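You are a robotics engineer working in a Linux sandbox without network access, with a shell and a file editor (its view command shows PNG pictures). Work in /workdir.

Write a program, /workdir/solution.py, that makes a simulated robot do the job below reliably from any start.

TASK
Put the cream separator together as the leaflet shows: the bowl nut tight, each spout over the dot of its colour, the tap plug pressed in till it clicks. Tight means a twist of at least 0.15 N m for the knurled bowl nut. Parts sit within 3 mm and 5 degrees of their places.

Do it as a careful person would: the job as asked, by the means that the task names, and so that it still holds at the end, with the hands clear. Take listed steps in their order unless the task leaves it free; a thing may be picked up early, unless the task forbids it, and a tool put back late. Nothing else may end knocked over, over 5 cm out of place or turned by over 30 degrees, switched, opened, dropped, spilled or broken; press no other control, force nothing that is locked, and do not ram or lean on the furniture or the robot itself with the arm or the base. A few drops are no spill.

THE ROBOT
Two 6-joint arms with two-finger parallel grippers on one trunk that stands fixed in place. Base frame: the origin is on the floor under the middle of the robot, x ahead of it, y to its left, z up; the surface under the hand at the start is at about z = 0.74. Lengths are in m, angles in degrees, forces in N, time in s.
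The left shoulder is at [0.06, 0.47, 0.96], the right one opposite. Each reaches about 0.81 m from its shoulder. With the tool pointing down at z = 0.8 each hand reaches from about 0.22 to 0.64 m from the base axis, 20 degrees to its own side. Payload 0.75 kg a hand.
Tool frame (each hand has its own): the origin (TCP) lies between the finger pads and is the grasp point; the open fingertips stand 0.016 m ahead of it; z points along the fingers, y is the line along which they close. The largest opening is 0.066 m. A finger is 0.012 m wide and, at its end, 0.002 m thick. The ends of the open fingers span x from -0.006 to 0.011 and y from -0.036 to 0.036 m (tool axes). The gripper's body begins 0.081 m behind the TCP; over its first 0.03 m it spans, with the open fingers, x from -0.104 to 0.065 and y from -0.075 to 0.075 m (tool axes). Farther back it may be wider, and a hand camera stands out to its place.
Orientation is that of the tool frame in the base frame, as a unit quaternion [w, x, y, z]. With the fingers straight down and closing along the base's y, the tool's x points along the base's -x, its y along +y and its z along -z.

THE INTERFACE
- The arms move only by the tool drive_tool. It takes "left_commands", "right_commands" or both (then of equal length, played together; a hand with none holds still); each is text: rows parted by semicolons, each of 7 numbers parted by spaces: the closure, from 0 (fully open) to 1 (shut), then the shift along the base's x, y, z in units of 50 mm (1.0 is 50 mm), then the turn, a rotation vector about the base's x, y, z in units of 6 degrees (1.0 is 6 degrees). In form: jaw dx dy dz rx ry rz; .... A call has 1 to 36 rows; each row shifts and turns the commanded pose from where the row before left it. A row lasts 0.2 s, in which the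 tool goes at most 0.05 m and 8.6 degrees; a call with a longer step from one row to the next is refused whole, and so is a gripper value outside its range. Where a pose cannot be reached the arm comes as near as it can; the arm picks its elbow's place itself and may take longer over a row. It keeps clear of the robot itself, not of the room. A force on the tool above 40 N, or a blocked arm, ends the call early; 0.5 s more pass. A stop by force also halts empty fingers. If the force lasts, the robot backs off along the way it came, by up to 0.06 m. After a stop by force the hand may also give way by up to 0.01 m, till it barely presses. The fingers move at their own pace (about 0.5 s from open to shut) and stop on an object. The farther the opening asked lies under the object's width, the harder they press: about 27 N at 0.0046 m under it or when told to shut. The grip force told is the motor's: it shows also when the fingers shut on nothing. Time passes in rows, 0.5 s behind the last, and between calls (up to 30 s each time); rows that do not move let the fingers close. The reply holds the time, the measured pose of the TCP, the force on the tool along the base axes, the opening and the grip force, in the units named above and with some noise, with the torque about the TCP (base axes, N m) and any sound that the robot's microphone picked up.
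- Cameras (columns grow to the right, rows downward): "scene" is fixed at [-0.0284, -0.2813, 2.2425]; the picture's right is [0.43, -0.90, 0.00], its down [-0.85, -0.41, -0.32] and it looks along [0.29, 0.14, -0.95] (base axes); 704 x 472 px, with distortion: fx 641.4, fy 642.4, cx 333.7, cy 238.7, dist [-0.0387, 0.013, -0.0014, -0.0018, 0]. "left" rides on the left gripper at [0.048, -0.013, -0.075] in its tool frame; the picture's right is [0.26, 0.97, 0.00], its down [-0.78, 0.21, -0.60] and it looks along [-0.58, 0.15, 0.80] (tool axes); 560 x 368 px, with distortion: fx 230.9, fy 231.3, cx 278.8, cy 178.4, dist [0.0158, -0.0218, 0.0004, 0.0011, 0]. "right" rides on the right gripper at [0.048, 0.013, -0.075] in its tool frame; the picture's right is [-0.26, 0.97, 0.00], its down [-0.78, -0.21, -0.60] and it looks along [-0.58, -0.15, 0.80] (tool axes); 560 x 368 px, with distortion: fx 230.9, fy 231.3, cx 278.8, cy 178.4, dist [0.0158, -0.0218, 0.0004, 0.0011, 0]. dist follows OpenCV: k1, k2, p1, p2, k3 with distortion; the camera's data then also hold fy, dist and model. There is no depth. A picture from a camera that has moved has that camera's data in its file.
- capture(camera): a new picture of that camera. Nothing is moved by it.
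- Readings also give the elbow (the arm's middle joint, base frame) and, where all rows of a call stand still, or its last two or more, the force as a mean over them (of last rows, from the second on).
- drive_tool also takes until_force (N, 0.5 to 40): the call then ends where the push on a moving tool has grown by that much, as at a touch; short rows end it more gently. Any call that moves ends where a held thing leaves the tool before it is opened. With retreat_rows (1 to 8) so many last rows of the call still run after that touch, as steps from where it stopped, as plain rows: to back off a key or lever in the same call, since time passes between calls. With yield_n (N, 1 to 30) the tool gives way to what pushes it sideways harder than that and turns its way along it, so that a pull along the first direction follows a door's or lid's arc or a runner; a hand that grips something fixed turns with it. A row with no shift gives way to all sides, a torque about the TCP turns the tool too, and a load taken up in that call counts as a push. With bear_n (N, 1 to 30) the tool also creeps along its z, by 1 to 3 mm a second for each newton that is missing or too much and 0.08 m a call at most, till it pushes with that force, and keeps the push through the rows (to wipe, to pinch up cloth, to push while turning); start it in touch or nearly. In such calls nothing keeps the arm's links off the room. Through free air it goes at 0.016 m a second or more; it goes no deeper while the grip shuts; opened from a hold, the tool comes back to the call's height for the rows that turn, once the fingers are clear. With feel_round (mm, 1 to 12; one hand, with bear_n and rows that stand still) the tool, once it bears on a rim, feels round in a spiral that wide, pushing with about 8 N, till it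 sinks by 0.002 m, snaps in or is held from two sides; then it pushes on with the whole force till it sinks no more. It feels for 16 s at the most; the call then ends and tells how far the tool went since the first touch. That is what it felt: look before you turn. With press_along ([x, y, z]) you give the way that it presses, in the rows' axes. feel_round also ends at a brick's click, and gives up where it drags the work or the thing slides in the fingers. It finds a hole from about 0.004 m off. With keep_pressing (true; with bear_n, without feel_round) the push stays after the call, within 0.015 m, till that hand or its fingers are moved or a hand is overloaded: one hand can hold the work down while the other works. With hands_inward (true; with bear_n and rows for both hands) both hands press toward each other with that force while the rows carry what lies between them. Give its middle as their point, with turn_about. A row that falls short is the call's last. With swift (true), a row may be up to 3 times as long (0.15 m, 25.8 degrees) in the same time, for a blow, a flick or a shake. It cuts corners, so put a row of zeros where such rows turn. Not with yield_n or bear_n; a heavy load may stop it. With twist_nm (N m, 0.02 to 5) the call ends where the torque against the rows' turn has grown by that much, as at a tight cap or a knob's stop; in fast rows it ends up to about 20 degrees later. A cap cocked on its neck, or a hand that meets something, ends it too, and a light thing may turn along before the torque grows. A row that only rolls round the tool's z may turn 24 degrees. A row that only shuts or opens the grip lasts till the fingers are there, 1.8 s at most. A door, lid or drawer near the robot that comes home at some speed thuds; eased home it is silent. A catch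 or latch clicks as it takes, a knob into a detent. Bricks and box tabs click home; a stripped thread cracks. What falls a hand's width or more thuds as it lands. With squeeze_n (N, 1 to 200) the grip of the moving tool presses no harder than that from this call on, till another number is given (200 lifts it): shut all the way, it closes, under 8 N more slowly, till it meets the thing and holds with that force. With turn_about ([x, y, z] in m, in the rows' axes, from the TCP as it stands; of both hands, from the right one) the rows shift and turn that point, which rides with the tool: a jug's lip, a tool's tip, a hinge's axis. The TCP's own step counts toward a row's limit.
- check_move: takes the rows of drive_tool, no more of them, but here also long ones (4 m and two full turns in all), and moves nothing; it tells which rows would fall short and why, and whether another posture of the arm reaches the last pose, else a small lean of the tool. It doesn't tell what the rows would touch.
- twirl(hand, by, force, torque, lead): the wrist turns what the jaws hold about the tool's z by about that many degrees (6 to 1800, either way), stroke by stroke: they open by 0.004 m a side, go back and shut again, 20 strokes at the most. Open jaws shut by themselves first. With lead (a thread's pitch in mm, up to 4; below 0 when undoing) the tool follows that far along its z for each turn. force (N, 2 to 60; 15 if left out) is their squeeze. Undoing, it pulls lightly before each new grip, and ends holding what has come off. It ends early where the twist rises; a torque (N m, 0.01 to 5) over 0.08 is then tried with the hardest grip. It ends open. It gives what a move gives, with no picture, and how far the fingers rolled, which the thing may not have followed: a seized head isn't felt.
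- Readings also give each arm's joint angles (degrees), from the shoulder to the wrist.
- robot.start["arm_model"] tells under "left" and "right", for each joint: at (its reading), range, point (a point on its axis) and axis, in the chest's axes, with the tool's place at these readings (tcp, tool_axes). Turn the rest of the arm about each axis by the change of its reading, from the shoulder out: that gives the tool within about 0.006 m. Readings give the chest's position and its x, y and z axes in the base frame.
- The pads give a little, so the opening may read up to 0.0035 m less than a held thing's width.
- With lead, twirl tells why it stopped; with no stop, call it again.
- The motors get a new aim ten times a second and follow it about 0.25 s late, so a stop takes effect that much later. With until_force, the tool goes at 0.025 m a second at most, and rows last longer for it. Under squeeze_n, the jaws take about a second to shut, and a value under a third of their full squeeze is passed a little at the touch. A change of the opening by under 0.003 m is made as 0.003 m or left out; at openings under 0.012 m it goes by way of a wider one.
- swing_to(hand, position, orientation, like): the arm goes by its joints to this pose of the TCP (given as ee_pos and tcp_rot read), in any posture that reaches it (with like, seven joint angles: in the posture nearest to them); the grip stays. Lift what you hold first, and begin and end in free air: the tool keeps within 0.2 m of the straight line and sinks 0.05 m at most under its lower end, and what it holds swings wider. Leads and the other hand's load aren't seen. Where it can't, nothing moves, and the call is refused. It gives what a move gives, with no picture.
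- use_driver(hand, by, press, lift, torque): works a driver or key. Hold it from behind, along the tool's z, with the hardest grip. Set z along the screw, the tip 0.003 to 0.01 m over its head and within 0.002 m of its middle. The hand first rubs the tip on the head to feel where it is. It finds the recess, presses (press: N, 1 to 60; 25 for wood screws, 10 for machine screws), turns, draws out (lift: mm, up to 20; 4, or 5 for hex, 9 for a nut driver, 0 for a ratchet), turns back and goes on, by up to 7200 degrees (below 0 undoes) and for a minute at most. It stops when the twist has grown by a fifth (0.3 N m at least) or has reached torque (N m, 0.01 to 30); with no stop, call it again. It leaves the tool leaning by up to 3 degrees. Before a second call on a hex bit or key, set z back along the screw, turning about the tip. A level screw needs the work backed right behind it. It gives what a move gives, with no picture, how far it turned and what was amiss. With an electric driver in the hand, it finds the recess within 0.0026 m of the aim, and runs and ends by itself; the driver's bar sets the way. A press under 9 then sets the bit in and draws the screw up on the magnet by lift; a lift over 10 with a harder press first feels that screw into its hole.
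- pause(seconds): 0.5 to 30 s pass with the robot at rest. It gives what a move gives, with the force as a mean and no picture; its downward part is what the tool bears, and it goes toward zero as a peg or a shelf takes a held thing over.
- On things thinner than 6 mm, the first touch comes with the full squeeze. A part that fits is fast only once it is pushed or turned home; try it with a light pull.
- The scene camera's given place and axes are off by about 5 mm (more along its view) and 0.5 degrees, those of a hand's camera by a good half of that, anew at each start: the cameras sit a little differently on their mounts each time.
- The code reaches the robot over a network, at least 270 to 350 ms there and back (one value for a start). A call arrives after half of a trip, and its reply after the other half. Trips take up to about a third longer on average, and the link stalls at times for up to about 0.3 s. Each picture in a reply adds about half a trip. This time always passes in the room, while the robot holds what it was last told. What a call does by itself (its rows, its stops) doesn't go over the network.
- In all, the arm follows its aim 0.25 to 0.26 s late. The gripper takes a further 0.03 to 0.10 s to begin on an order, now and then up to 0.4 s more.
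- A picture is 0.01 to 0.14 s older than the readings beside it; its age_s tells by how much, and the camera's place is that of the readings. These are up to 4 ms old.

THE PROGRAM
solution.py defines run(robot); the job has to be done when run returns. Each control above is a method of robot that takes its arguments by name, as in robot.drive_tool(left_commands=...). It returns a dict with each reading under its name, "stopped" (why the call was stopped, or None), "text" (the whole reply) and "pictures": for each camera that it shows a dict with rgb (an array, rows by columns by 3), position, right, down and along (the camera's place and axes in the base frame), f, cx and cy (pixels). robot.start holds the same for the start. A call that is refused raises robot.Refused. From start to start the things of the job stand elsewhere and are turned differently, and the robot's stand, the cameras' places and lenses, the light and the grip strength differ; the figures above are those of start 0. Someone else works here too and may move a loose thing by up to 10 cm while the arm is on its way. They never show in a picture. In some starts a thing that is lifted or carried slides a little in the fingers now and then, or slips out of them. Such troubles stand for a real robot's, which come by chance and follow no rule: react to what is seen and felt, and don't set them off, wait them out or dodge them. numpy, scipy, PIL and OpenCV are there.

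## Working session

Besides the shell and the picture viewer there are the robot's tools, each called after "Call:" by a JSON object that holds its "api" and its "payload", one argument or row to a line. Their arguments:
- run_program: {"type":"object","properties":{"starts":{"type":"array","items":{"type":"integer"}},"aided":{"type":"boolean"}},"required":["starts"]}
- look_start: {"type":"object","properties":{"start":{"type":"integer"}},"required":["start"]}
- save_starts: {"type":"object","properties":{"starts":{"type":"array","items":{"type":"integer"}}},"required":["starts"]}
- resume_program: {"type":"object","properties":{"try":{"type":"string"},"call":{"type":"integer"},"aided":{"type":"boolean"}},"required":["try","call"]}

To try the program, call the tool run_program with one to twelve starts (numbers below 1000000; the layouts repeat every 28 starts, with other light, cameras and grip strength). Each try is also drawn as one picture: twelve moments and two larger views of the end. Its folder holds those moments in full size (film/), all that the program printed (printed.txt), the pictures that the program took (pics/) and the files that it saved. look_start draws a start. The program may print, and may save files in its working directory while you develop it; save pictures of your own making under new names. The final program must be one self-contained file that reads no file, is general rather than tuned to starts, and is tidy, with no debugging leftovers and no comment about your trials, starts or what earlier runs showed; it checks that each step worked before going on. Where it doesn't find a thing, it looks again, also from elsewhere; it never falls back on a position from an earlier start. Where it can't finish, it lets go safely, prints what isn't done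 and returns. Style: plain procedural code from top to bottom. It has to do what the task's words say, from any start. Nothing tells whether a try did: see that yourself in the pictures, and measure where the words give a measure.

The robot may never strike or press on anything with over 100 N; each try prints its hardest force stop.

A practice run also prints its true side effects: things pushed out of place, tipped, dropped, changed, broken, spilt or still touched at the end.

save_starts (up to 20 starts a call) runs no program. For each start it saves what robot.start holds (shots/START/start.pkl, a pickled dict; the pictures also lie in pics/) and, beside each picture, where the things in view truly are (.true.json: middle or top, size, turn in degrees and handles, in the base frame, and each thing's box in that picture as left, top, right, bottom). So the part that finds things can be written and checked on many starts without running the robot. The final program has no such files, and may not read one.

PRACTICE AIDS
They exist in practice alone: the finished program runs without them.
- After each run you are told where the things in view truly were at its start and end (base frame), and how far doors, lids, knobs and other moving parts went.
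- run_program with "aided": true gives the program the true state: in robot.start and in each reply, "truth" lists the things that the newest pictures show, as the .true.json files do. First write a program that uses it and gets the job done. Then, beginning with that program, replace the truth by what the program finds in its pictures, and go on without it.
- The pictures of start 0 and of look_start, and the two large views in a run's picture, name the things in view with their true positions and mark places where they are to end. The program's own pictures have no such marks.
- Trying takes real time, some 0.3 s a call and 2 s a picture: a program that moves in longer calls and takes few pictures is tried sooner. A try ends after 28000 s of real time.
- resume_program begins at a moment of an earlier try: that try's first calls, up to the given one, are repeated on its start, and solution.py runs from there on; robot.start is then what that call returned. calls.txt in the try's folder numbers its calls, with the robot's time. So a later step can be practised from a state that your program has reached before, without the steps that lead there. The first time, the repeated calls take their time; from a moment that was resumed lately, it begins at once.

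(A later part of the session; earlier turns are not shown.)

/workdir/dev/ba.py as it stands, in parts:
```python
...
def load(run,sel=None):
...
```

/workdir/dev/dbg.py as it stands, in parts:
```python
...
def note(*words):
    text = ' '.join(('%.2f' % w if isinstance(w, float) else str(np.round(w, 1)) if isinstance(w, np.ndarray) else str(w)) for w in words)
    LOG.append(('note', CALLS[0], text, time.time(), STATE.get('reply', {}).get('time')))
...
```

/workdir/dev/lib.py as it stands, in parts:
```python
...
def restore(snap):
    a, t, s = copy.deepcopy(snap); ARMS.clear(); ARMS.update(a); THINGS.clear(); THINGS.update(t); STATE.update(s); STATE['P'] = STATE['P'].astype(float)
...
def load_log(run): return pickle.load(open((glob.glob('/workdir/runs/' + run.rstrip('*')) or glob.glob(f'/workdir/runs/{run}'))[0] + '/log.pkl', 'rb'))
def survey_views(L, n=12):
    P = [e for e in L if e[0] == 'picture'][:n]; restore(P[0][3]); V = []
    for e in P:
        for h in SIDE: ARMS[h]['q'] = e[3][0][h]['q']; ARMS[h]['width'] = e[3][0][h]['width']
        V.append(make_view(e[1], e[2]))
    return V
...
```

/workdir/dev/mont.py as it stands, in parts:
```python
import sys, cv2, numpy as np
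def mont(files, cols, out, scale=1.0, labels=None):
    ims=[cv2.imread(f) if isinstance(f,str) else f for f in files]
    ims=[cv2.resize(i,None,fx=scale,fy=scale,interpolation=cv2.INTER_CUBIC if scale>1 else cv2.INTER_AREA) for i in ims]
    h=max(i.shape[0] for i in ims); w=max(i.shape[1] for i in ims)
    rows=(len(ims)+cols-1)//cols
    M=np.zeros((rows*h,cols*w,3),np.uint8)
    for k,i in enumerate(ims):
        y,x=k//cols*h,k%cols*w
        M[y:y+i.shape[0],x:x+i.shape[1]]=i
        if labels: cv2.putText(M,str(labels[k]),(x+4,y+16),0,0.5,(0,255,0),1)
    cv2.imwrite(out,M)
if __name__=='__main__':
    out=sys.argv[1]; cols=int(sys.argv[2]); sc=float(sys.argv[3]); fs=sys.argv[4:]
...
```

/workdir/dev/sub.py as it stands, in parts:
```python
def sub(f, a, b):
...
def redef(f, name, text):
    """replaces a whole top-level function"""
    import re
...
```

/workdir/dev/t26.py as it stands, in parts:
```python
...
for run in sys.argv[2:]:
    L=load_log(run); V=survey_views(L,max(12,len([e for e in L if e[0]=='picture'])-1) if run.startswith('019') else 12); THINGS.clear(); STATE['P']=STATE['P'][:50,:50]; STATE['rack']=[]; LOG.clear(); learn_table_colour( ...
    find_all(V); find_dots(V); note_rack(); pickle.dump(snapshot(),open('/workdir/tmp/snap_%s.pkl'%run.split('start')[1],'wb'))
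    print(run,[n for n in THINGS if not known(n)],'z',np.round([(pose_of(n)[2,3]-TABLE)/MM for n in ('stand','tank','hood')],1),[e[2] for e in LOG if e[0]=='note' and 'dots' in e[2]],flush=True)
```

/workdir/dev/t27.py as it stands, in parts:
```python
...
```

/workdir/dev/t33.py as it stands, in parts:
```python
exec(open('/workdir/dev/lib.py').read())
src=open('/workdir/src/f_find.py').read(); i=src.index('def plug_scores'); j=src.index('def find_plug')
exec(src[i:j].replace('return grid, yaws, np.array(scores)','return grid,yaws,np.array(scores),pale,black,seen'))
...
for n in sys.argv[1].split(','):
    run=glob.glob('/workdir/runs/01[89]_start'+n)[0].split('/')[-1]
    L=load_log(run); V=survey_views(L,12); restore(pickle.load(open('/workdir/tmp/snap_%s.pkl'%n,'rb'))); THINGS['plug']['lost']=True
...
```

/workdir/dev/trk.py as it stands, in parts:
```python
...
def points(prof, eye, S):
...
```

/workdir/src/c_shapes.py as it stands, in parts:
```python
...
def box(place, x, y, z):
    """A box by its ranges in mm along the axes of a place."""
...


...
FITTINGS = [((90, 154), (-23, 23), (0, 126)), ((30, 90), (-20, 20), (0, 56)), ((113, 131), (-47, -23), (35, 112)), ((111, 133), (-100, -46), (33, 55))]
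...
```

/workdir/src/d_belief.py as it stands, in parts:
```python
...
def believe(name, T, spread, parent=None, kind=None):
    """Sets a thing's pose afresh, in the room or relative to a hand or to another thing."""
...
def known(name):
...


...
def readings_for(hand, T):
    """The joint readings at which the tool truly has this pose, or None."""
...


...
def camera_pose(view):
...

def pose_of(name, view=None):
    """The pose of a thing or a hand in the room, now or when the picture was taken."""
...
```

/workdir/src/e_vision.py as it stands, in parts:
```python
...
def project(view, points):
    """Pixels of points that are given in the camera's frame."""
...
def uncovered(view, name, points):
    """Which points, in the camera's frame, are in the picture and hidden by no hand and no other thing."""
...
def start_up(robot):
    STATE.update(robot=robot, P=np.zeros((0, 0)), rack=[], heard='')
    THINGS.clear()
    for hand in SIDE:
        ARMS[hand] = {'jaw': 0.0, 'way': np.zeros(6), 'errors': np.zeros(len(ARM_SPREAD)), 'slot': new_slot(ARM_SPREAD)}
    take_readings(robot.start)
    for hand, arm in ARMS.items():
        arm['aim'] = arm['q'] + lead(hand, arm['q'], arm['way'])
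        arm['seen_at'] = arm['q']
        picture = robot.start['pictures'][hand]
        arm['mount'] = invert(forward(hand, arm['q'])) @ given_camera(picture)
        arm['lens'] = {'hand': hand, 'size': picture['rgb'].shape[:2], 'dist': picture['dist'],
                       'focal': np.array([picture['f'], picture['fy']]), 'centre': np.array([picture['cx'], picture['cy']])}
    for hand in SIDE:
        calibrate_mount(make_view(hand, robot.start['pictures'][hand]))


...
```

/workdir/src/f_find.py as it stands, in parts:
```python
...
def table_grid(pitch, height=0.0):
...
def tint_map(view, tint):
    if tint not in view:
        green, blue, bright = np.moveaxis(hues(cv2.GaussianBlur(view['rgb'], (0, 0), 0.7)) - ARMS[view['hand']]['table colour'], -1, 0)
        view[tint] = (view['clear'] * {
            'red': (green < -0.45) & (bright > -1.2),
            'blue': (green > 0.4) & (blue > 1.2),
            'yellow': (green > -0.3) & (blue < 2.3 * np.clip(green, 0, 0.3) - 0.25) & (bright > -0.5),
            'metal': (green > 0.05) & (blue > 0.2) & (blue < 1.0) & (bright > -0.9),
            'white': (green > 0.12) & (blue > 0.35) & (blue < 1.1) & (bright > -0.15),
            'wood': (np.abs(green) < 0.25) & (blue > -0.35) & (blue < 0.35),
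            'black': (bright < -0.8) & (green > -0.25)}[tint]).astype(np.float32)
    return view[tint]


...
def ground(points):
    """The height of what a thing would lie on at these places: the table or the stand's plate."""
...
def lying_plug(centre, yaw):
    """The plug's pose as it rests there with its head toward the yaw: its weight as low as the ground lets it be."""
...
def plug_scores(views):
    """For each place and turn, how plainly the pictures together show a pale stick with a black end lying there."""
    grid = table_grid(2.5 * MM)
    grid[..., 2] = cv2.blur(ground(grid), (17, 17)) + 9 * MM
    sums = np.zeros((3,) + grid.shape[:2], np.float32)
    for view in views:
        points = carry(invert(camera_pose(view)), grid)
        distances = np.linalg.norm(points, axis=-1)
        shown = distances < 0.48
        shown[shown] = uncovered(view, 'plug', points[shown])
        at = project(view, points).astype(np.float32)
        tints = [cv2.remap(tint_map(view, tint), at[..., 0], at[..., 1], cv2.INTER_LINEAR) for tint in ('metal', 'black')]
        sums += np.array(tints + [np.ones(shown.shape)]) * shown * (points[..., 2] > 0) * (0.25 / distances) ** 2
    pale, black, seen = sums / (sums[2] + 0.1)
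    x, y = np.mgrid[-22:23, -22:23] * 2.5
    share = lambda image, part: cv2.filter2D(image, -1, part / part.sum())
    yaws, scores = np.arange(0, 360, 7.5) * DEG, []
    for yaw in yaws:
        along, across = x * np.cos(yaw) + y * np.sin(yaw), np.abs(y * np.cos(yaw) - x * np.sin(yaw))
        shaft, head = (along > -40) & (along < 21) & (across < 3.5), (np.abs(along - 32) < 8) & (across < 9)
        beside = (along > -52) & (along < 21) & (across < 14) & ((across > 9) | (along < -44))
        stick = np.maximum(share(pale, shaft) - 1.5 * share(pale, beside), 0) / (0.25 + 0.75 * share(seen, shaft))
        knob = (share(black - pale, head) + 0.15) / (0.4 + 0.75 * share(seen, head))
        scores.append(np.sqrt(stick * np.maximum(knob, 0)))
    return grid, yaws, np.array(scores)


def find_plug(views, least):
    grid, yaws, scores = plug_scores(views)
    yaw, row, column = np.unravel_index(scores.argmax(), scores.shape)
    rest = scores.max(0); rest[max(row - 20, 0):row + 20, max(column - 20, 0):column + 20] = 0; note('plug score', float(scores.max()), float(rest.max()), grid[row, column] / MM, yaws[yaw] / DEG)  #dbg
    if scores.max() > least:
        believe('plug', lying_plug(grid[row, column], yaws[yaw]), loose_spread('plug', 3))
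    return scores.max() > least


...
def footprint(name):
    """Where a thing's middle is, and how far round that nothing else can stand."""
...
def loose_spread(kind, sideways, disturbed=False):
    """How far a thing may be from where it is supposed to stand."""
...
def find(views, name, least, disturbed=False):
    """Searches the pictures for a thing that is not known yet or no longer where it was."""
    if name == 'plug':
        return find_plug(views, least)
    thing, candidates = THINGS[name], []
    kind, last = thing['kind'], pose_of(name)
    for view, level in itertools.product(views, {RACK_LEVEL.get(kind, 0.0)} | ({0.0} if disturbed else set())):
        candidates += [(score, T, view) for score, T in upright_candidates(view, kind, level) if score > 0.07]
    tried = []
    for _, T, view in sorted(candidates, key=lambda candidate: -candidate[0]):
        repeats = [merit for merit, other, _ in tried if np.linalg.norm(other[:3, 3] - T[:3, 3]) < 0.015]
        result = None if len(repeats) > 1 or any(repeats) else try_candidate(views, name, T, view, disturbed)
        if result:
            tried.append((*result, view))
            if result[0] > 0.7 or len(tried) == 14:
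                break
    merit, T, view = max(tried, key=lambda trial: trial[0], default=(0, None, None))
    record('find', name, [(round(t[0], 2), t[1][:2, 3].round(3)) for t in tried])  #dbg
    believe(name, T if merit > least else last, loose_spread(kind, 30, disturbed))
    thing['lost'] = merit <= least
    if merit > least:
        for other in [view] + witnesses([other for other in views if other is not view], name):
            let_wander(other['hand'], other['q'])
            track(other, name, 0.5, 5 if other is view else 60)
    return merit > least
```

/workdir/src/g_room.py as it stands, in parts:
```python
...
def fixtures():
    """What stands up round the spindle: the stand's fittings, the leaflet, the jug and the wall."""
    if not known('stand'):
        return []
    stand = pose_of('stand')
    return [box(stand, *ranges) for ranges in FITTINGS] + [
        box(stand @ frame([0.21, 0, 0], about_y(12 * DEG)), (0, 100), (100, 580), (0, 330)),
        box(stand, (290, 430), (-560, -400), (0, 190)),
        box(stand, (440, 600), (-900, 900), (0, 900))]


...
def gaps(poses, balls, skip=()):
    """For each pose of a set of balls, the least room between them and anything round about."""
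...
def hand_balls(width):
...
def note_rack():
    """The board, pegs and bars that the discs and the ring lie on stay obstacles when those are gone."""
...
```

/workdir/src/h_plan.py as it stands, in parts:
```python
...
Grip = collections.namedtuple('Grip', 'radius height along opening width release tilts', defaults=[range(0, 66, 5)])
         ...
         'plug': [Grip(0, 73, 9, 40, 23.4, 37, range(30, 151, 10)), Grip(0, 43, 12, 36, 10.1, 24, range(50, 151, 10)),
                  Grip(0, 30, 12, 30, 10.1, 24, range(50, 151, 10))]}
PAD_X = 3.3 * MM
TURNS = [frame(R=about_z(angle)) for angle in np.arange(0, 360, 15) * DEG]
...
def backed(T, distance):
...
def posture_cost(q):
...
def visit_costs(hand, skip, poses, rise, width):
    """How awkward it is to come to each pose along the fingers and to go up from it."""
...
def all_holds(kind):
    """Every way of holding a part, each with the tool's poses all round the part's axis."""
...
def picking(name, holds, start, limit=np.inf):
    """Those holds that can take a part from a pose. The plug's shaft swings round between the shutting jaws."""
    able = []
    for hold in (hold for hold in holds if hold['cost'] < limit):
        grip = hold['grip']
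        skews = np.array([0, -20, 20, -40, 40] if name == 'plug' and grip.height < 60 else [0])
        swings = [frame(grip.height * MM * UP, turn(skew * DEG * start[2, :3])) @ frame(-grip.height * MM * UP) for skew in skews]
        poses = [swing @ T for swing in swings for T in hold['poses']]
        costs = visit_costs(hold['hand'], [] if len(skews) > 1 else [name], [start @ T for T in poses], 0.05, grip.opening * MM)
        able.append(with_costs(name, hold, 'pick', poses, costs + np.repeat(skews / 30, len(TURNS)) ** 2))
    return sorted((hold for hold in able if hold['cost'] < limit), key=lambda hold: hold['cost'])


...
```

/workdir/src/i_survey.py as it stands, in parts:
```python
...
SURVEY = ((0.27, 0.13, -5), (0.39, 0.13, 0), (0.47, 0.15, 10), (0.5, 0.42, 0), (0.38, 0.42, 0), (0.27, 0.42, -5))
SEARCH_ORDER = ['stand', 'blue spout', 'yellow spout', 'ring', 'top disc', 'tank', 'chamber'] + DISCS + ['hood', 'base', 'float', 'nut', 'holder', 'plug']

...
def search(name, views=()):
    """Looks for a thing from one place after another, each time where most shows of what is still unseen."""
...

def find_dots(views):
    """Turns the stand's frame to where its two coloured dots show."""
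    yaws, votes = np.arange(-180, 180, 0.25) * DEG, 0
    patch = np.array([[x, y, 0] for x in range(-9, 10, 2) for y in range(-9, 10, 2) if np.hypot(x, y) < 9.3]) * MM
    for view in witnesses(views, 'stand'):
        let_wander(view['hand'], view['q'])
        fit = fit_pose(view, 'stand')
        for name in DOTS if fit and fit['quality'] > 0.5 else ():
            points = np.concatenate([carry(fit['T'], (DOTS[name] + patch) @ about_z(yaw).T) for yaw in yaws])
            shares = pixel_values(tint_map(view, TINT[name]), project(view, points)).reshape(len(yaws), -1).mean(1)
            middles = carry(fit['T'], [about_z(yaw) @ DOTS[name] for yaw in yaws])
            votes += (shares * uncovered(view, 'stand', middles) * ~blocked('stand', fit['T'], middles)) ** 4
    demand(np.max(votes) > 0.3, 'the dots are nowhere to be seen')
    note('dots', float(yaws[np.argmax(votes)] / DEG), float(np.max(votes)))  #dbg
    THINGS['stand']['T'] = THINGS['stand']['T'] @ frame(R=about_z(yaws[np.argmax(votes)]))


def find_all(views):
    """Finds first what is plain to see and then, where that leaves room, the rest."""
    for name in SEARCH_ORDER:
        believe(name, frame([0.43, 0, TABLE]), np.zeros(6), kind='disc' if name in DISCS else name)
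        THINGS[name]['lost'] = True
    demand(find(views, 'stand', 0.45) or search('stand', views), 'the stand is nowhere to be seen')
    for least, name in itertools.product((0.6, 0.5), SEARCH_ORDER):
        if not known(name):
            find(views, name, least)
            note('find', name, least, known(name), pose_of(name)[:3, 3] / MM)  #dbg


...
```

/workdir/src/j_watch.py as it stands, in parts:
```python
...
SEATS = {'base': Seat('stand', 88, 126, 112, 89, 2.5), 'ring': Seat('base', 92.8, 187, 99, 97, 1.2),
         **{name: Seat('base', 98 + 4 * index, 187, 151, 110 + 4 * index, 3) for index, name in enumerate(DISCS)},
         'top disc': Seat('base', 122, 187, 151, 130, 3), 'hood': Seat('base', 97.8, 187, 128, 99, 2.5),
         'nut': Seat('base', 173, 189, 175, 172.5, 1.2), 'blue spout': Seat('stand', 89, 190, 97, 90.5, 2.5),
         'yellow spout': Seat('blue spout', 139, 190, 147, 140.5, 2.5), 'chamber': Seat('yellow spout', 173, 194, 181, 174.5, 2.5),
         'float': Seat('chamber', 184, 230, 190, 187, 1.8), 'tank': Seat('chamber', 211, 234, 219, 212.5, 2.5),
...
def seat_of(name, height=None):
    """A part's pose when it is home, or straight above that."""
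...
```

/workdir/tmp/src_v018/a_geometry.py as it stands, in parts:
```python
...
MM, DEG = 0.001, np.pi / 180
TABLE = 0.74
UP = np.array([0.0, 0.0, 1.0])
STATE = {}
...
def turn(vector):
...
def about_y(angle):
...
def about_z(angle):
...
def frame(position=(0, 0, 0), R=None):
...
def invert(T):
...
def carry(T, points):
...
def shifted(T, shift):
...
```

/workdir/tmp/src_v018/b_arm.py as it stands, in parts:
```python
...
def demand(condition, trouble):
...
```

View /workdir/tmp/m.png

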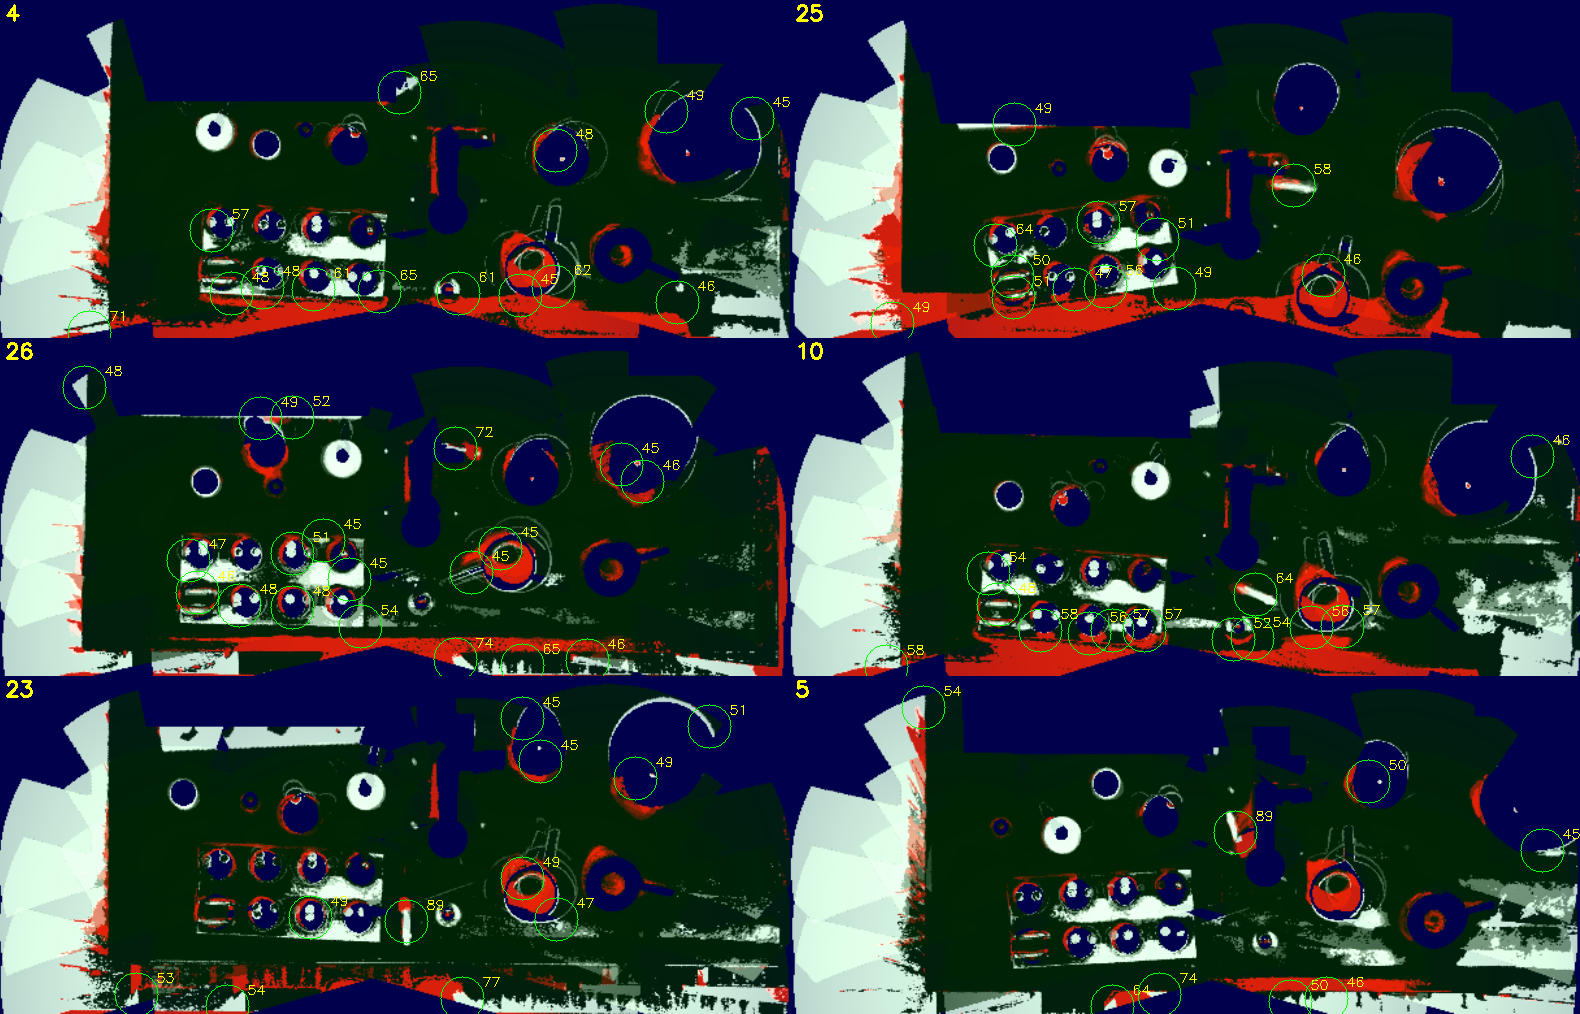

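```bash
cd /workdir; python - <<'EOF'
exec(open('/workdir/dev/sub.py').read())
sub('f', "'black': (bright < -0.8) & (green > -0.25)}", "'pale': (green > 0.1) & (blue > 0.35) & (blue < 1.1) & (bright > -0.7),\n            'black': (green > -0.25) * np.clip(-2 * bright - 0.8, 0, 1)}")
sub('f', "for tint in ('metal', 'black')]", "for tint in ('pale', 'black')]")
sub('f', """    sums = np.zeros((3,) + grid.shape[:2], np.float32)
""", """    bare = (np.abs(grid - pose_of('stand')[:3, 3] - [0.1, 0, 0]) < [0.29, 0.55, 1]).all(-1)
    for back, half in STATE['rack']:
        bare &= (np.abs(carry(back, grid)) > half + 4 * MM)[..., :2].any(-1)
    sums = np.zeros((3,) + bare.shape, np.float32)
""")
sub('f', "shown = distances < 0.48\n", "shown = bare & (distances < 0.48)\n")
sub('f', " * shown * (points[..., 2] > 0) * (0.25", " * shown * (0.25")
EOF
export OMP_NUM_THREADS=1 OPENBLAS_NUM_THREADS=1; A=0,2,3,4,5,6,7,8,9,10,11,12; B=13,14,15,16,17,18,19,23,24,25,26,27; (python dev/t27.py $A > tmp/a.txt 2>&1 & python dev/t27.py $B > tmp/b.txt 2>&1; wait); cat tmp/a.txt tmp/b.txt | cut -c1-200
```

```text
0 plug score 0.82 0.52 [297.5 -87.5 749. ] 247.50 3s []
2 plug score 0.90 0.46 [ 530. -255.  749.] 165.00 3s [ 9.  2. -0.]
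3 plug score 0.89 0.49 [352.5 -37.5 755.2] 150.00 3s []
4 plug score 0.67 0.53 [642.5  -7.5 749. ] 120.00 3s [-0. -5. -0.]
5 plug score 0.88 0.48 [520.  -97.5 755.6] 202.50 3s []
6 plug score 0.92 0.53 [287.5 -65.  749. ] 45.00 3s [ 2. -0. -0.]
7 plug score 0.87 0.67 [572.5  12.5 749. ] 0.00 3s [12.  0.  2.]
8 plug score 0.85 0.44 [ 337.5 -212.5  749. ] 60.00 3s [ 8. -3. -0.]
9 plug score 0.80 0.46 [285.  10. 749.] 270.00 3s []
10 plug score 0.69 0.53 [ 327.5 -137.5  751.1] 67.50 3s []
11 plug score 0.90 0.58 [ 320.  -102.5  751.1] 217.50 3s [-4.  3. -0.]
12 plug score 0.94 0.57 [485.  -40.  754.2] 240.00 3s [ 3. -8. -1.]
13 plug score 0.90 0.51 [652.5 -72.5 749. ] 60.00 3s []
14 plug score 0.91 0.52 [ 475. -175.  749.] 67.50 2s [ 9. -1. -0.]
15 plug score 0.87 0.45 [ 270.  -120.   751.1] 285.00 3s [-4. -3. -2.]
16 plug score 0.86 0.51 [ 565.  -135.   751.5] 225.00 3s [ 9. -0. -0.]
17 plug score 0.88 0.53 [ 335.  -247.5  749. ] 15.00 3s [-2. -5. -0.]
18 plug score 0.85 0.51 [285. 145. 749.] 90.00 3s []
19 plug score 0.88 0.55 [ 440.  -312.5  749. ] 67.50 3s []
23 plug score 0.92 0.49 [347.5 -22.5 749. ] 0.00 2s [ 5. -3. -0.]
24 plug score 0.84 0.49 [ 285.  -217.5  751.5] 15.00 3s [ 7. -1. -0.]
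25 plug score 0.63 0.57 [ 462.5 -207.5  749. ] 75.00 3s [  6. -10.  -6.]
26 plug score 0.64 0.51 [ 607.5 -115.   754.1] 262.50 3s []
27 plug score 0.89 0.49 [255. -90. 749.] 150.00 3s []
```

```bash
cd /workdir; python - <<'EOF'
exec(open('/workdir/dev/sub.py').read())
sub('f', "def find_plug(views, least):", "def find_plug(views):")
sub('f', "return find_plug(views, least)", "return find_plug(views)")
sub('f', "    if scores.max() > least:\n        believe('plug'", "    if scores.max() > 0.6:\n        believe('plug'")
sub('f', "    return scores.max() > least\n", "    return known('plug')\n")
sub('i', "'nut', 'holder', 'plug']", "'nut', 'holder']")
sub('i', "    for name in SEARCH_ORDER:\n        believe(", "    for name in SEARCH_ORDER + ['plug']:\n        believe(")
sub('i', """    note_rack()
""", """    note_rack()
    demand(find_plug(views) or search('plug', views), 'the plug is nowhere to be seen')
""")
EOF
sed -i 's/note_rack();/note_rack(); find_plug(V);/' dev/t26.py
export OMP_NUM_THREADS=1 OPENBLAS_NUM_THREADS=1; A=0,2,3,4,5,6,7,8,9,10,11,12; B=13,14,15,16,17,18,19,23,24,25,26,27; (python dev/t28.py $A plug,float > tmp/a.txt 2>&1 & python dev/t28.py $B plug,float > tmp/b.txt 2>&1; wait); cat tmp/a.txt tmp/b.txt | cut -c1-200
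```

```text
0 [ 40 -11] 9s plu None relay r-80@43:4.7>1.1r50, flo l35:3.6, plu r50:1.1
2 [46 -5] 2s plu r-60:2.2, flo l35:2.7, plu r50:1.1
3 [ 40 -10] 2s plu r-60:1.8, flo l35:2.6, plu r-50:2.8
4 [ 41 -10] 3s plu None relay NONE, flo l35:2.9, plu None relay NONE
5 [ 45 -16] 6s plu None relay NONE, flo None relay l25@21:1.0>0.7r20, plu None relay NONE
6 [41 -5] 12s plu None relay r-100@73:2.8>1.0r50, flo l30:1.7, plu r50:1.0
7 [36 -5] 7s plu None relay l-110@43:6.7>1.2l50, flo l25:1.2, plu l50:1.2
8 [ 46 -16] 20s plu None relay r80@43:3.4>1.0r50, flo None relay NONE, plu r50:1.0
9 [41 -5] 13s plu None relay r-100@73:2.7>1.0r50, flo l30:1.5, plu r50:1.0
10 [ 41 -11] 8s plu r70:4.6 relay r70@73:3.9>1.3r60, flo l40:3.6, plu r50:0.9
11 [40 -9] 10s plu None relay r-80@73:3.7>1.8r60, flo l35:2.5, plu r50:0.9
12 [ 40 -11] 9s plu None relay l-120@43:6.0>1.7l60, flo l35:3.0, plu l60:1.7
13 [41 -6] 3s plu None relay NONE, flo l30:1.6, plu None relay NONE
14 [41  0] 9s plu None relay r90@73:2.1>1.2r50, flo l25:1.0, plu r50:1.2
15 [ 35 -10] 9s plu None relay NONE, flo l30:2.0, plu None relay NONE
16 [46 -5] 7s plu r-60:5.6 relay r-80@73:5.0>1.0r50, flo l35:2.4, plu r50:1.0
17 [ 45 -15] 26s plu None relay NONE, flo None relay l25@21:0.9>2.0r20, plu None relay r-110@73:2.9>0.9r50
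18 [40 10] 22s plu l60:2.0, flo l15:0.7, plu l50:7.0 relay l-100@43:4.8>0.9l50
19 [41 -5] 11s plu r50:6.4 relay r90@73:1.6>1.3r60, flo l30:1.6, plu r50:1.2
23 [ 51 -10] 11s plu l70:5.3 relay r80@73:2.2>2.3r70, flo None relay l-40@21:6.1>1.1r20, plu r-60:2.5
24 [ 36 -15] 9s plu None relay r-90@43:7.5>0.9r50, flo l40:4.2, plu r60:1.3
25 [ 36 -11] 10s plu None relay r-110@73:3.4>1.6r60, flo l35:2.2, plu r70:2.2
26 [45 -5] 4s plu None relay NONE, flo l35:2.3, plu None relay NONE
27 [ 40 -15] 15s plu None relay r90@43:3.7>0.9r50, flo None relay l25@21:0.9>1.2r25, plu r50:0.9
```

```bash
cd /workdir; cat > dev/t30.py <<'EOF'
# why a plug cannot be picked: best room among reachable poses
exec(open('/workdir/dev/lib.py').read())
for n in sys.argv[1].split(','):
    restore(pickle.load(open('/workdir/tmp/snap_%s.pkl'%n,'rb'))); start=pose_of('plug'); s=pose_of('stand')[:3,3]
    print('==',n,'tip',((start[:3,3]-s)*1000).round(),'head',((carry(start,.073*UP)-s)*1000).round())
    for name in list(SEATS)[:11]: believe(name,invert(pose_of('stand'))@seat_of(name),np.zeros(6),'stand')
    P=picking('plug',all_holds('plug'),start); print('  picks',[(h['hand'][0],h['grip'].height,h['tilt'],round(float(h['cost']),1)) for h in P[:4]])
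    out=[]
    for h in all_holds('plug'):
        g=h['grip']
        for skew in [0,-20,20,-40,40,-60,60] if g.height<60 else [0]:
            sw=frame(g.height*MM*UP,turn(skew*DEG*start[2,:3]))@frame(-g.height*MM*UP)
            for k,T in enumerate(h['poses']):
                W=start@sw@T
                if W[2,2]>0: continue
                c=max(posture_cost(readings_for(h['hand'],X)) for X in (W,backed(W,.05),shifted(W,.05*UP)))
                if c<np.inf:
                    B=hand_balls(g.opening*MM); st=[W,backed(W,.02),backed(W,.05),shifted(W,.025*UP),shifted(W,.05*UP)]
                    r=gaps(st,B,['plug']); 
                    if r.min()>-0.012: out.append((r.min(),c,h['hand'][0],g.height,h['tilt'],skew,round(np.arccos(-W[2,2])/DEG),round(np.arcsin(W[2,1])/DEG),r.argmin(),st[r.argmin()],B))
    for o in sorted(out,key=lambda o:-o[0])[:5]:
        rb=[gaps([o[9]],b[None],['plug'])[0] for b in o[10]]
        print('  room %.1f post %.1f'%(o[0]*1000,o[1]),o[2:9],'ball',(o[10][np.argmin(rb)]*1000).round())
EOF
(python dev/t30.py 4,5,13 > tmp/a.txt 2>&1 & python dev/t30.py 15,26,17 > tmp/b.txt 2>&1; wait); cat tmp/a.txt tmp/b.txt | sed 's/np.int64//g' | cut -c1-200
```

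```text
== 4 tip [256.  60.   6.] head [220. 123.  12.]
  picks []
== 5 tip [107.  74.  13.] head [40. 46. 19.]
  picks []
  room -9.0 post 1.3 ('r', 30, -90, 60, 16, -15, (1)) ball [ 54.  13. -79.  16.]
  room -11.0 post 0.9 ('r', 30, -50, -20, 44, -30, (0)) ball [ 10. -60. -79.  21.]
  room -11.7 post 2.4 ('r', 30, 80, -20, 5, 0, (0)) ball [ 10.  60. -79.  21.]
  room -12.0 post 0.7 ('r', 43, -60, 0, 49, -45, (3)) ball [ 54. -13. -79.  16.]
  room -12.0 post 0.9 ('r', 43, -80, 20, 30, -30, (0)) ball [ 54. -13. -79.  16.]
== 13 tip [222. -52.   6.] head [258.  11.  12.]
  picks []
  room -12.0 post 0.9 ('r', 30, 130, -20, 47, 15, (1)) ball [ 17. -33. -43.  16.]
== 15 tip [-92.  22.   5.] head [-73. -47.  18.]
  picks []
  room -4.0 post 0.8 ('r', 30, -80, 40, 15, -15, (3)) ball [ 17. -33. -43.  16.]
  room -7.0 post 1.2 ('r', 43, 50, -40, 32, -15, (0)) ball [ -78.    0. -114.   38.]
  room -7.2 post 1.9 ('r', 73, 70, 0, 17, 15, (0)) ball [ 10. -60. -79.  21.]
  room -7.3 post 2.7 ('l', 43, 120, 40, 59, -44, (0)) ball [ 17.  36. -43.  16.]
  room -7.8 post 1.2 ('r', 43, -80, 60, 15, -15, (0)) ball [ 54. -13. -79.  16.]
== 26 tip [159. -23.  15.] head [149. -95.  12.]
  picks []
  room -9.4 post 0.5 ('r', 73, -70, 0, 27, -15, (3)) ball [-3. 23.  3.  4.]
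  room -9.5 post 2.1 ('r', 73, -60, 0, 43, -30, (3)) ball [ -9.  27. -12.   7.]
  room -9.6 post 0.7 ('r', 43, -70, -60, 37, 30, (0)) ball [ 13.  32. -27.  12.]
  room -9.9 post 0.5 ('r', 73, -60, 0, 36, -15, (3)) ball [-3. 23.  3.  4.]
  room -9.9 post 0.7 ('r', 73, -50, 0, 43, 0, (3)) ball [-3. 23.  3.  4.]
== 17 tip [-156. -104.    6.] head [-86. -85.  12.]
  picks []
  room 4.6 post 0.1 ('r', 43, 80, 60, 5, 0, (0)) ball [ 17.  36. -43.  16.]
  room 4.6 post 1.3 ('r', 43, -70, 60, 15, 0, (0)) ball [ 7. 20. 15.  2.]
  room 4.5 post 0.2 ('r', 30, 60, 60, 25, 0, (0)) ball [ 1. 16. 14.  2.]
  room 3.0 post 1.4 ('r', 30, -60, 60, 25, 0, (0)) ball [ 7. 16. 15.  2.]
  room 2.4 post 0.2 ('r', 30, 70, 60, 15, 0, (0)) ball [ 17. -33. -43.  16.]
```

```bash
cd /workdir; cat > dev/t34.py <<'EOF'
# table-plane mosaics round the leaflet, with the leaflet box drawn in
exec(open('/workdir/dev/lib.py').read())
ims=[]
for n in sys.argv[1].split(','):
    run=glob.glob('/workdir/runs/01[89]_start'+n)[0].split('/')[-1]
    L=load_log(run); V=survey_views(L,12); restore(pickle.load(open('/workdir/tmp/snap_%s.pkl'%n,'rb'))); s=pose_of('stand')[:3,3]
    x,y=np.meshgrid(np.arange(380,100,-1.5),np.arange(680,-20,-1.5),indexing='ij'); G=np.stack([x*MM+s[0],y*MM+s[1],np.full_like(x,TABLE)],-1)
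    tot=np.zeros(x.shape+(3,)); W=np.zeros(x.shape)+1e-9
    for v in V:
        P=carry(invert(camera_pose(v)),G); at=project(v,P).astype(np.float32); w=cv2.remap(v['clear'],at[...,0],at[...,1],0)*(P[...,2]>0)/np.linalg.norm(P,axis=-1)**8
        tot+=cv2.remap(v['rgb'],at[...,0],at[...,1],1)*w[...,None]; W+=w
    im=(255*(tot/W[...,None]/255)**0.7).astype(np.uint8)[...,::-1].copy(); px=lambda a,b:(int((680-b)/1.5),int((380-a)/1.5))
    cv2.rectangle(im,px(210,100),px(310,580),(0,255,0)); cv2.putText(im,n,(5,20),0,0.7,(0,0,255),2); ims.append(im)
mont(ims,3,'/workdir/tmp/m.png')
EOF
python dev/t34.py 4,0,2,5,7,10,13,18,23,24,26,27
```

```text
(no output)
```

View /workdir/tmp/m.png

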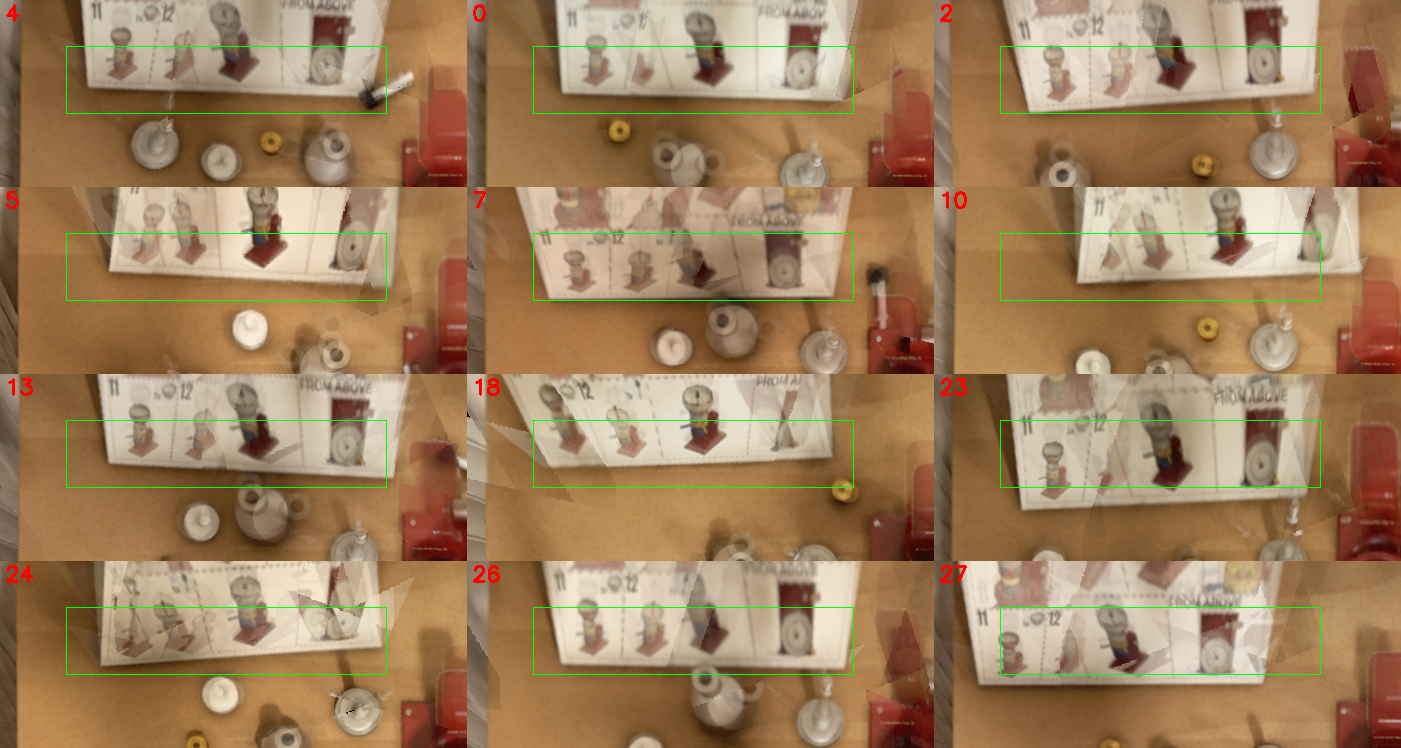

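```bash
cd /workdir; python - <<'EOF'
exec(open('/workdir/dev/sub.py').read())
redef('f','plug_scores','''
def table_maps(views, grid, wanted):
    """The pictures merged on a grid over the table: how pale and how black each place is, and how well it shows."""
    sums = np.zeros((3,) + wanted.shape, np.float32)
    for view in views:
        points = carry(invert(camera_pose(view)), grid)
        distances = np.linalg.norm(points, axis=-1)
        shown = wanted & (distances < 0.48)
        shown[shown] = uncovered(view, None, points[shown])
        at = project(view, points).astype(np.float32)
        tints = [cv2.remap(tint_map(view, tint), at[..., 0], at[..., 1], cv2.INTER_LINEAR) for tint in ('pale', 'black')]
        sums += np.array(tints + [np.ones(shown.shape)]) * shown * (0.25 / distances) ** 2
    return sums / (sums[2] + 0.1)


def stencil(reach, pitch, yaw):
    """Distances along and across a direction from the middle of a square of grid places, in mm."""
    x, y = np.mgrid[-reach:reach + 1, -reach:reach + 1] * pitch
    return x * np.cos(yaw) + y * np.sin(yaw), np.abs(y * np.cos(yaw) - x * np.sin(yaw))


def share(image, part):
    return cv2.filter2D(image, -1, part / part.sum())


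def find_leaflet(views):
    """The leaflet is an obstacle. Its foot shows as a pale strip with bare table before it and at both ends."""
    STATE['leaflet'], grid, best = [], table_grid(5 * MM), 0.35
    pale = table_maps(views, grid, grid[..., 0] > pose_of('stand')[0, 3])[0]
    for yaw in np.arange(-20, 21, 2) * DEG:
        along, across = stencil(50, 5, yaw)
        strip, before = (along > 0) & (along < 25), (along > -25) & (along < 0) & (across < 210)
        scores = share(pale, strip & (across < 210)) - share(pale, before) - 0.2 * share(pale, strip & (np.abs(across - 228) < 12))
        if scores.max() > best:
            best, foot = scores.max(), frame(grid.reshape(-1, 3)[scores.argmax()], about_z(yaw) @ about_y(12 * DEG))
            STATE['leaflet'] = [box(foot, (-3, 60), (-215, 215), (0, 330))]
    note('leaflet', float(best), STATE['leaflet'] and (foot[:3, 3] - pose_of('stand')[:3, 3]) / MM)  #dbg
''')
redef('f','find_plug','''
def find_plug(views):
    """Searches the table and the stand's plate for a pale stick with a black end."""
    grid, best = table_grid(2.5 * MM), 0.6
    grid[..., 2] = cv2.blur(ground(grid), (17, 17)) + 9 * MM
    bare = (np.abs(grid - pose_of('stand')[:3, 3] - [0.1, 0, 0]) < [0.29, 0.55, 1]).all(-1)
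    for back, half in STATE['rack']:
        bare &= (np.abs(carry(back, grid)) > half + 4 * MM)[..., :2].any(-1)
    pale, black, seen = table_maps(views, grid, bare)
    for yaw in np.arange(0, 360, 7.5) * DEG:
        along, across = stencil(22, 2.5, yaw)
        shaft, head = (along > -40) & (along < 21) & (across < 3.5), (np.abs(along - 32) < 8) & (across < 9)
        beside = (along > -52) & (along < 21) & (across < 14) & ((across > 9) | (along < -44))
        stick = np.maximum(share(pale, shaft) - 1.5 * share(pale, beside), 0) / (0.25 + 0.75 * share(seen, shaft))
        scores = np.sqrt(stick * np.maximum(share(black - pale, head) + 0.15, 0) / (0.4 + 0.75 * share(seen, head)))
        if scores.max() > best:
            best = scores.max()
            believe('plug', lying_plug(grid.reshape(-1, 3)[scores.argmax()], yaw), loose_spread('plug', 3))
    note('plug score', float(best), footprint('plug')[0] / MM, pose_of('plug')[:3, 2])  #dbg
    return known('plug')
''')
sub('g', """    return [box(stand, *ranges) for ranges in FITTINGS] + [
        box(stand @ frame([0.21, 0, 0], about_y(12 * DEG)), (0, 100), (100, 580), (0, 330)),
        box(stand, (290, 430), (-560, -400), (0, 190)),
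        box(stand, (440, 600), (-900, 900), (0, 900))]
""", """    jug, wall = ((290, 430), (-560, -400), (0, 190)), ((440, 600), (-900, 900), (0, 900))
    return [box(stand, *ranges) for ranges in FITTINGS + [jug, wall]] + STATE['leaflet']
""")
sub('e', "rack=[], heard=''", "rack=[], leaflet=[], heard=''")
sub('i', """    for least, name in itertools.product((0.6, 0.5), SEARCH_ORDER):""", """    find_leaflet(views)
    for least, name in itertools.product((0.6, 0.5), SEARCH_ORDER):""")
sub('i', """    find_dots(views)
""", """    find_dots(views)
    find_leaflet(views)
""")
sub('h', "Grip(0, 30, 12, 30, 10.1, 24, range(50, 151, 10))]}", "Grip(0, 16, 13, 36, 15.2, 27, range(40, 151, 10))]}")
sub('h', "[0, -20, 20, -40, 40] if", "[0, -20, 20, -40, 40, -55, 55] if")
sub('h', """        costs = visit_costs(hold['hand'], [] if len(skews) > 1 else [name], [start @ T for T in poses], 0.05, grip.opening * MM)
""", """        costs = visit_costs(hold['hand'], [] if len(skews) > 1 else [name], [start @ T for T in poses],
                            0.005 if name == 'plug' else 0.05, grip.opening * MM)
""")
sub('h', "np.repeat(skews / 30, len(TURNS)) ** 2", "np.repeat(skews / 35, len(TURNS)) ** 2")
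EOF
sed -i "s/STATE\['rack'\]=\[\];/STATE['rack']=[]; STATE['leaflet']=[];/; s/find_dots(V);/find_dots(V); find_leaflet(V);/; s/ and 'dots' in e\[2\]/ and e[2][:4] in ('dots','leaf','plug')/; s/,'z',np.round.*1),\[e/,[e/" dev/t26.py
export OMP_NUM_THREADS=1 OPENBLAS_NUM_THREADS=1
(python dev/t26.py x $(cd runs; ls -d 018*) > tmp/a.txt 2>&1 &  python dev/t26.py x $(cd runs; ls -d 019*) > tmp/b.txt 2>&1; wait); cat tmp/a.txt tmp/b.txt | sed 's/  */ /g; s/leaflet/L/g; s/plug score/P/; s/01._start//'
```

```text
0 [] ['L 0.74 [241.6 328.5 0. ]', 'dots 0.00 3.07', 'L 0.77 [231.4 330.2 -0. ]', 'P 0.82 [297.5 -87.5 749.7] [-0.4 -0.9 0.1]']
13 [] ['L 0.63 [233.5 297. -0. ]', 'dots -0.75 3.00', 'L 0.69 [235.6 306. -0.1]', 'P 0.88 [650. -75. 749.7] [0.5 0.9 0.1]']
15 [] ['L 0.52 [239.2 329.3 0. ]', 'dots -0.75 3.46', 'L 0.80 [238.8 328.2 -0. ]', 'P 0.86 [ 270. -120. 752.2] [ 0.3 -0.9 0.2]']
17 [] ['L 0.82 [ 1.4 902.9 0. ]', 'dots -0.75 3.66', 'L 0.80 [ 3.7 909.1 -0. ]', 'P 0.88 [ 335. -247.5 749.7] [1. 0.3 0.1]']
18 [] ['L 0.61 [239.1 338.6 -0. ]', 'dots 0.00 1.59', 'L 0.61 [245.4 279.3 -0.1]', 'P 0.85 [285. 145. 749.7] [0. 1. 0.1]']
2 [] ['L 0.66 [221.8 340.1 -0. ]', 'dots 0.75 2.69', 'L 0.71 [223.2 336. -0.1]', 'P 0.90 [ 530. -255. 749.7] [-1. 0.3 0.1]']
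23 [] ['L 0.74 [ -3.3 853.2 0. ]', 'dots 0.00 4.49', 'L 0.69 [ -0.8 853.6 -0.1]', 'P 0.92 [347.5 -22.5 749.7] [1. 0. 0.1]']
24 [] ['L 0.76 [ 3.8 907.7 -0. ]', 'dots 0.00 0.62', 'L 0.75 [235.9 316.3 -0. ]', 'P 0.83 [ 285. -217.5 753.6] [0.9 0.3 0.2]']
27 [] ['L 0.84 [191.9 398.1 -0. ]', 'dots -0.25 4.12', 'L 0.87 [191.5 398.3 -0. ]', 'P 0.89 [255. -90. 749.7] [-0.9 0.5 0.1]']
5 [] ['L 0.76 [ -1.4 908.9 0. ]', 'dots 0.00 2.74', 'L 0.82 [ -0.9 910.7 -0.1]', 'P 0.89 [520. -97.5 756.7] [-0.9 -0.4 0.1]']
7 ['holder'] ['L 0.76 [218.8 340.2 0. ]', 'dots -0.50 2.54', 'L 0.80 [213.9 345.7 -0. ]', 'P 0.86 [572.5 10. 751.6] [1. 0. 0.]']
8 [] ['L 0.78 [ -4.1 903. 0. ]', 'dots -1.00 3.80', 'L 0.69 [ 4.6 909.3 -0.1]', 'P 0.85 [ 337.5 -212.5 749.7] [0.5 0.9 0.1]']
10 [] ['L 0.73 [ -2.3 857. -0. ]', 'dots -1.25 3.38', 'L 0.74 [242.1 252.4 -0.1]', 'P 0.68 [ 325. -137.5 752.8] [0.4 0.9 0.2]']
11 [] ['L 0.74 [ 1.5 833.2 0. ]', 'dots 0.25 2.23', 'L 0.72 [ 4. 829. 0.]', 'P 0.90 [ 320. -102.5 753.5] [-0.8 -0.6 -0. ]']
12 [] ['L 0.71 [228.7 272.3 0. ]', 'dots -1.00 3.49', 'L 0.72 [230.5 270.5 -0. ]', 'P 0.95 [485. -40. 753.6] [-0.5 -0.8 0.2]']
14 [] ['L 0.62 [237.5 304.8 0. ]', 'dots -0.50 3.37', 'L 0.69 [241.6 307.1 0. ]', 'P 0.90 [ 475. -175. 749.7] [0.4 0.9 0.1]']
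16 [] ['L 0.64 [211.6 317. 0. ]', 'dots 1.00 3.50', 'L 0.69 [214.8 317.5 0. ]', 'P 0.83 [ 565. -135. 753.5] [-0.7 -0.7 -0. ]']
19 [] ['L 0.72 [215.2 374.9 -0. ]', 'dots 0.00 2.89', 'L 0.74 [220.1 384.4 -0.1]', 'P 0.88 [ 440. -312.5 749.7] [0.4 0.9 0.1]']
25 [] ['L 0.72 [224.8 329.2 0. ]', 'dots -1.00 3.54', 'L 0.79 [228.6 328.2 -0.1]', 'P 0.63 [ 462.5 -207.5 753.6] [0.3 0.9 0.2]']
26 [] ['L 0.64 [215.2 326.1 0. ]', 'dots 0.00 10.82', 'L 0.74 [221.1 326.3 -0.2]', 'P 0.73 [ 607.5 -117.5 753.5] [-0.1 -1. -0. ]']
3 [] ['L 0.76 [215.8 375.6 0. ]', 'dots 0.50 2.94', 'L 0.82 [216.2 373.4 -0.1]', 'P 0.91 [352.5 -37.5 756.7] [-0.9 0.5 0.1]']
4 [] ['L 0.76 [237.3 342.1 0. ]', 'dots -0.25 5.63', 'L 0.74 [243.6 343.3 -0.1]', 'P 0.91 [645. -5. 749.7] [-0.5 0.9 0.1]']
6 [] ['L 0.58 [232.5 294.8 -0. ]', 'dots 0.00 2.94', 'L 0.72 [228.6 303.2 -0.1]', 'P 0.92 [290. -62.5 749.7] [0.7 0.7 0.1]']
9 [] ['L 0.69 [ 3.5 778.5 0. ]', 'dots -0.50 3.11', 'L 0.72 [242.4 313.1 -0. ]', 'P 0.79 [285. 10. 749.7] [-0. -1. 0.1]']
```

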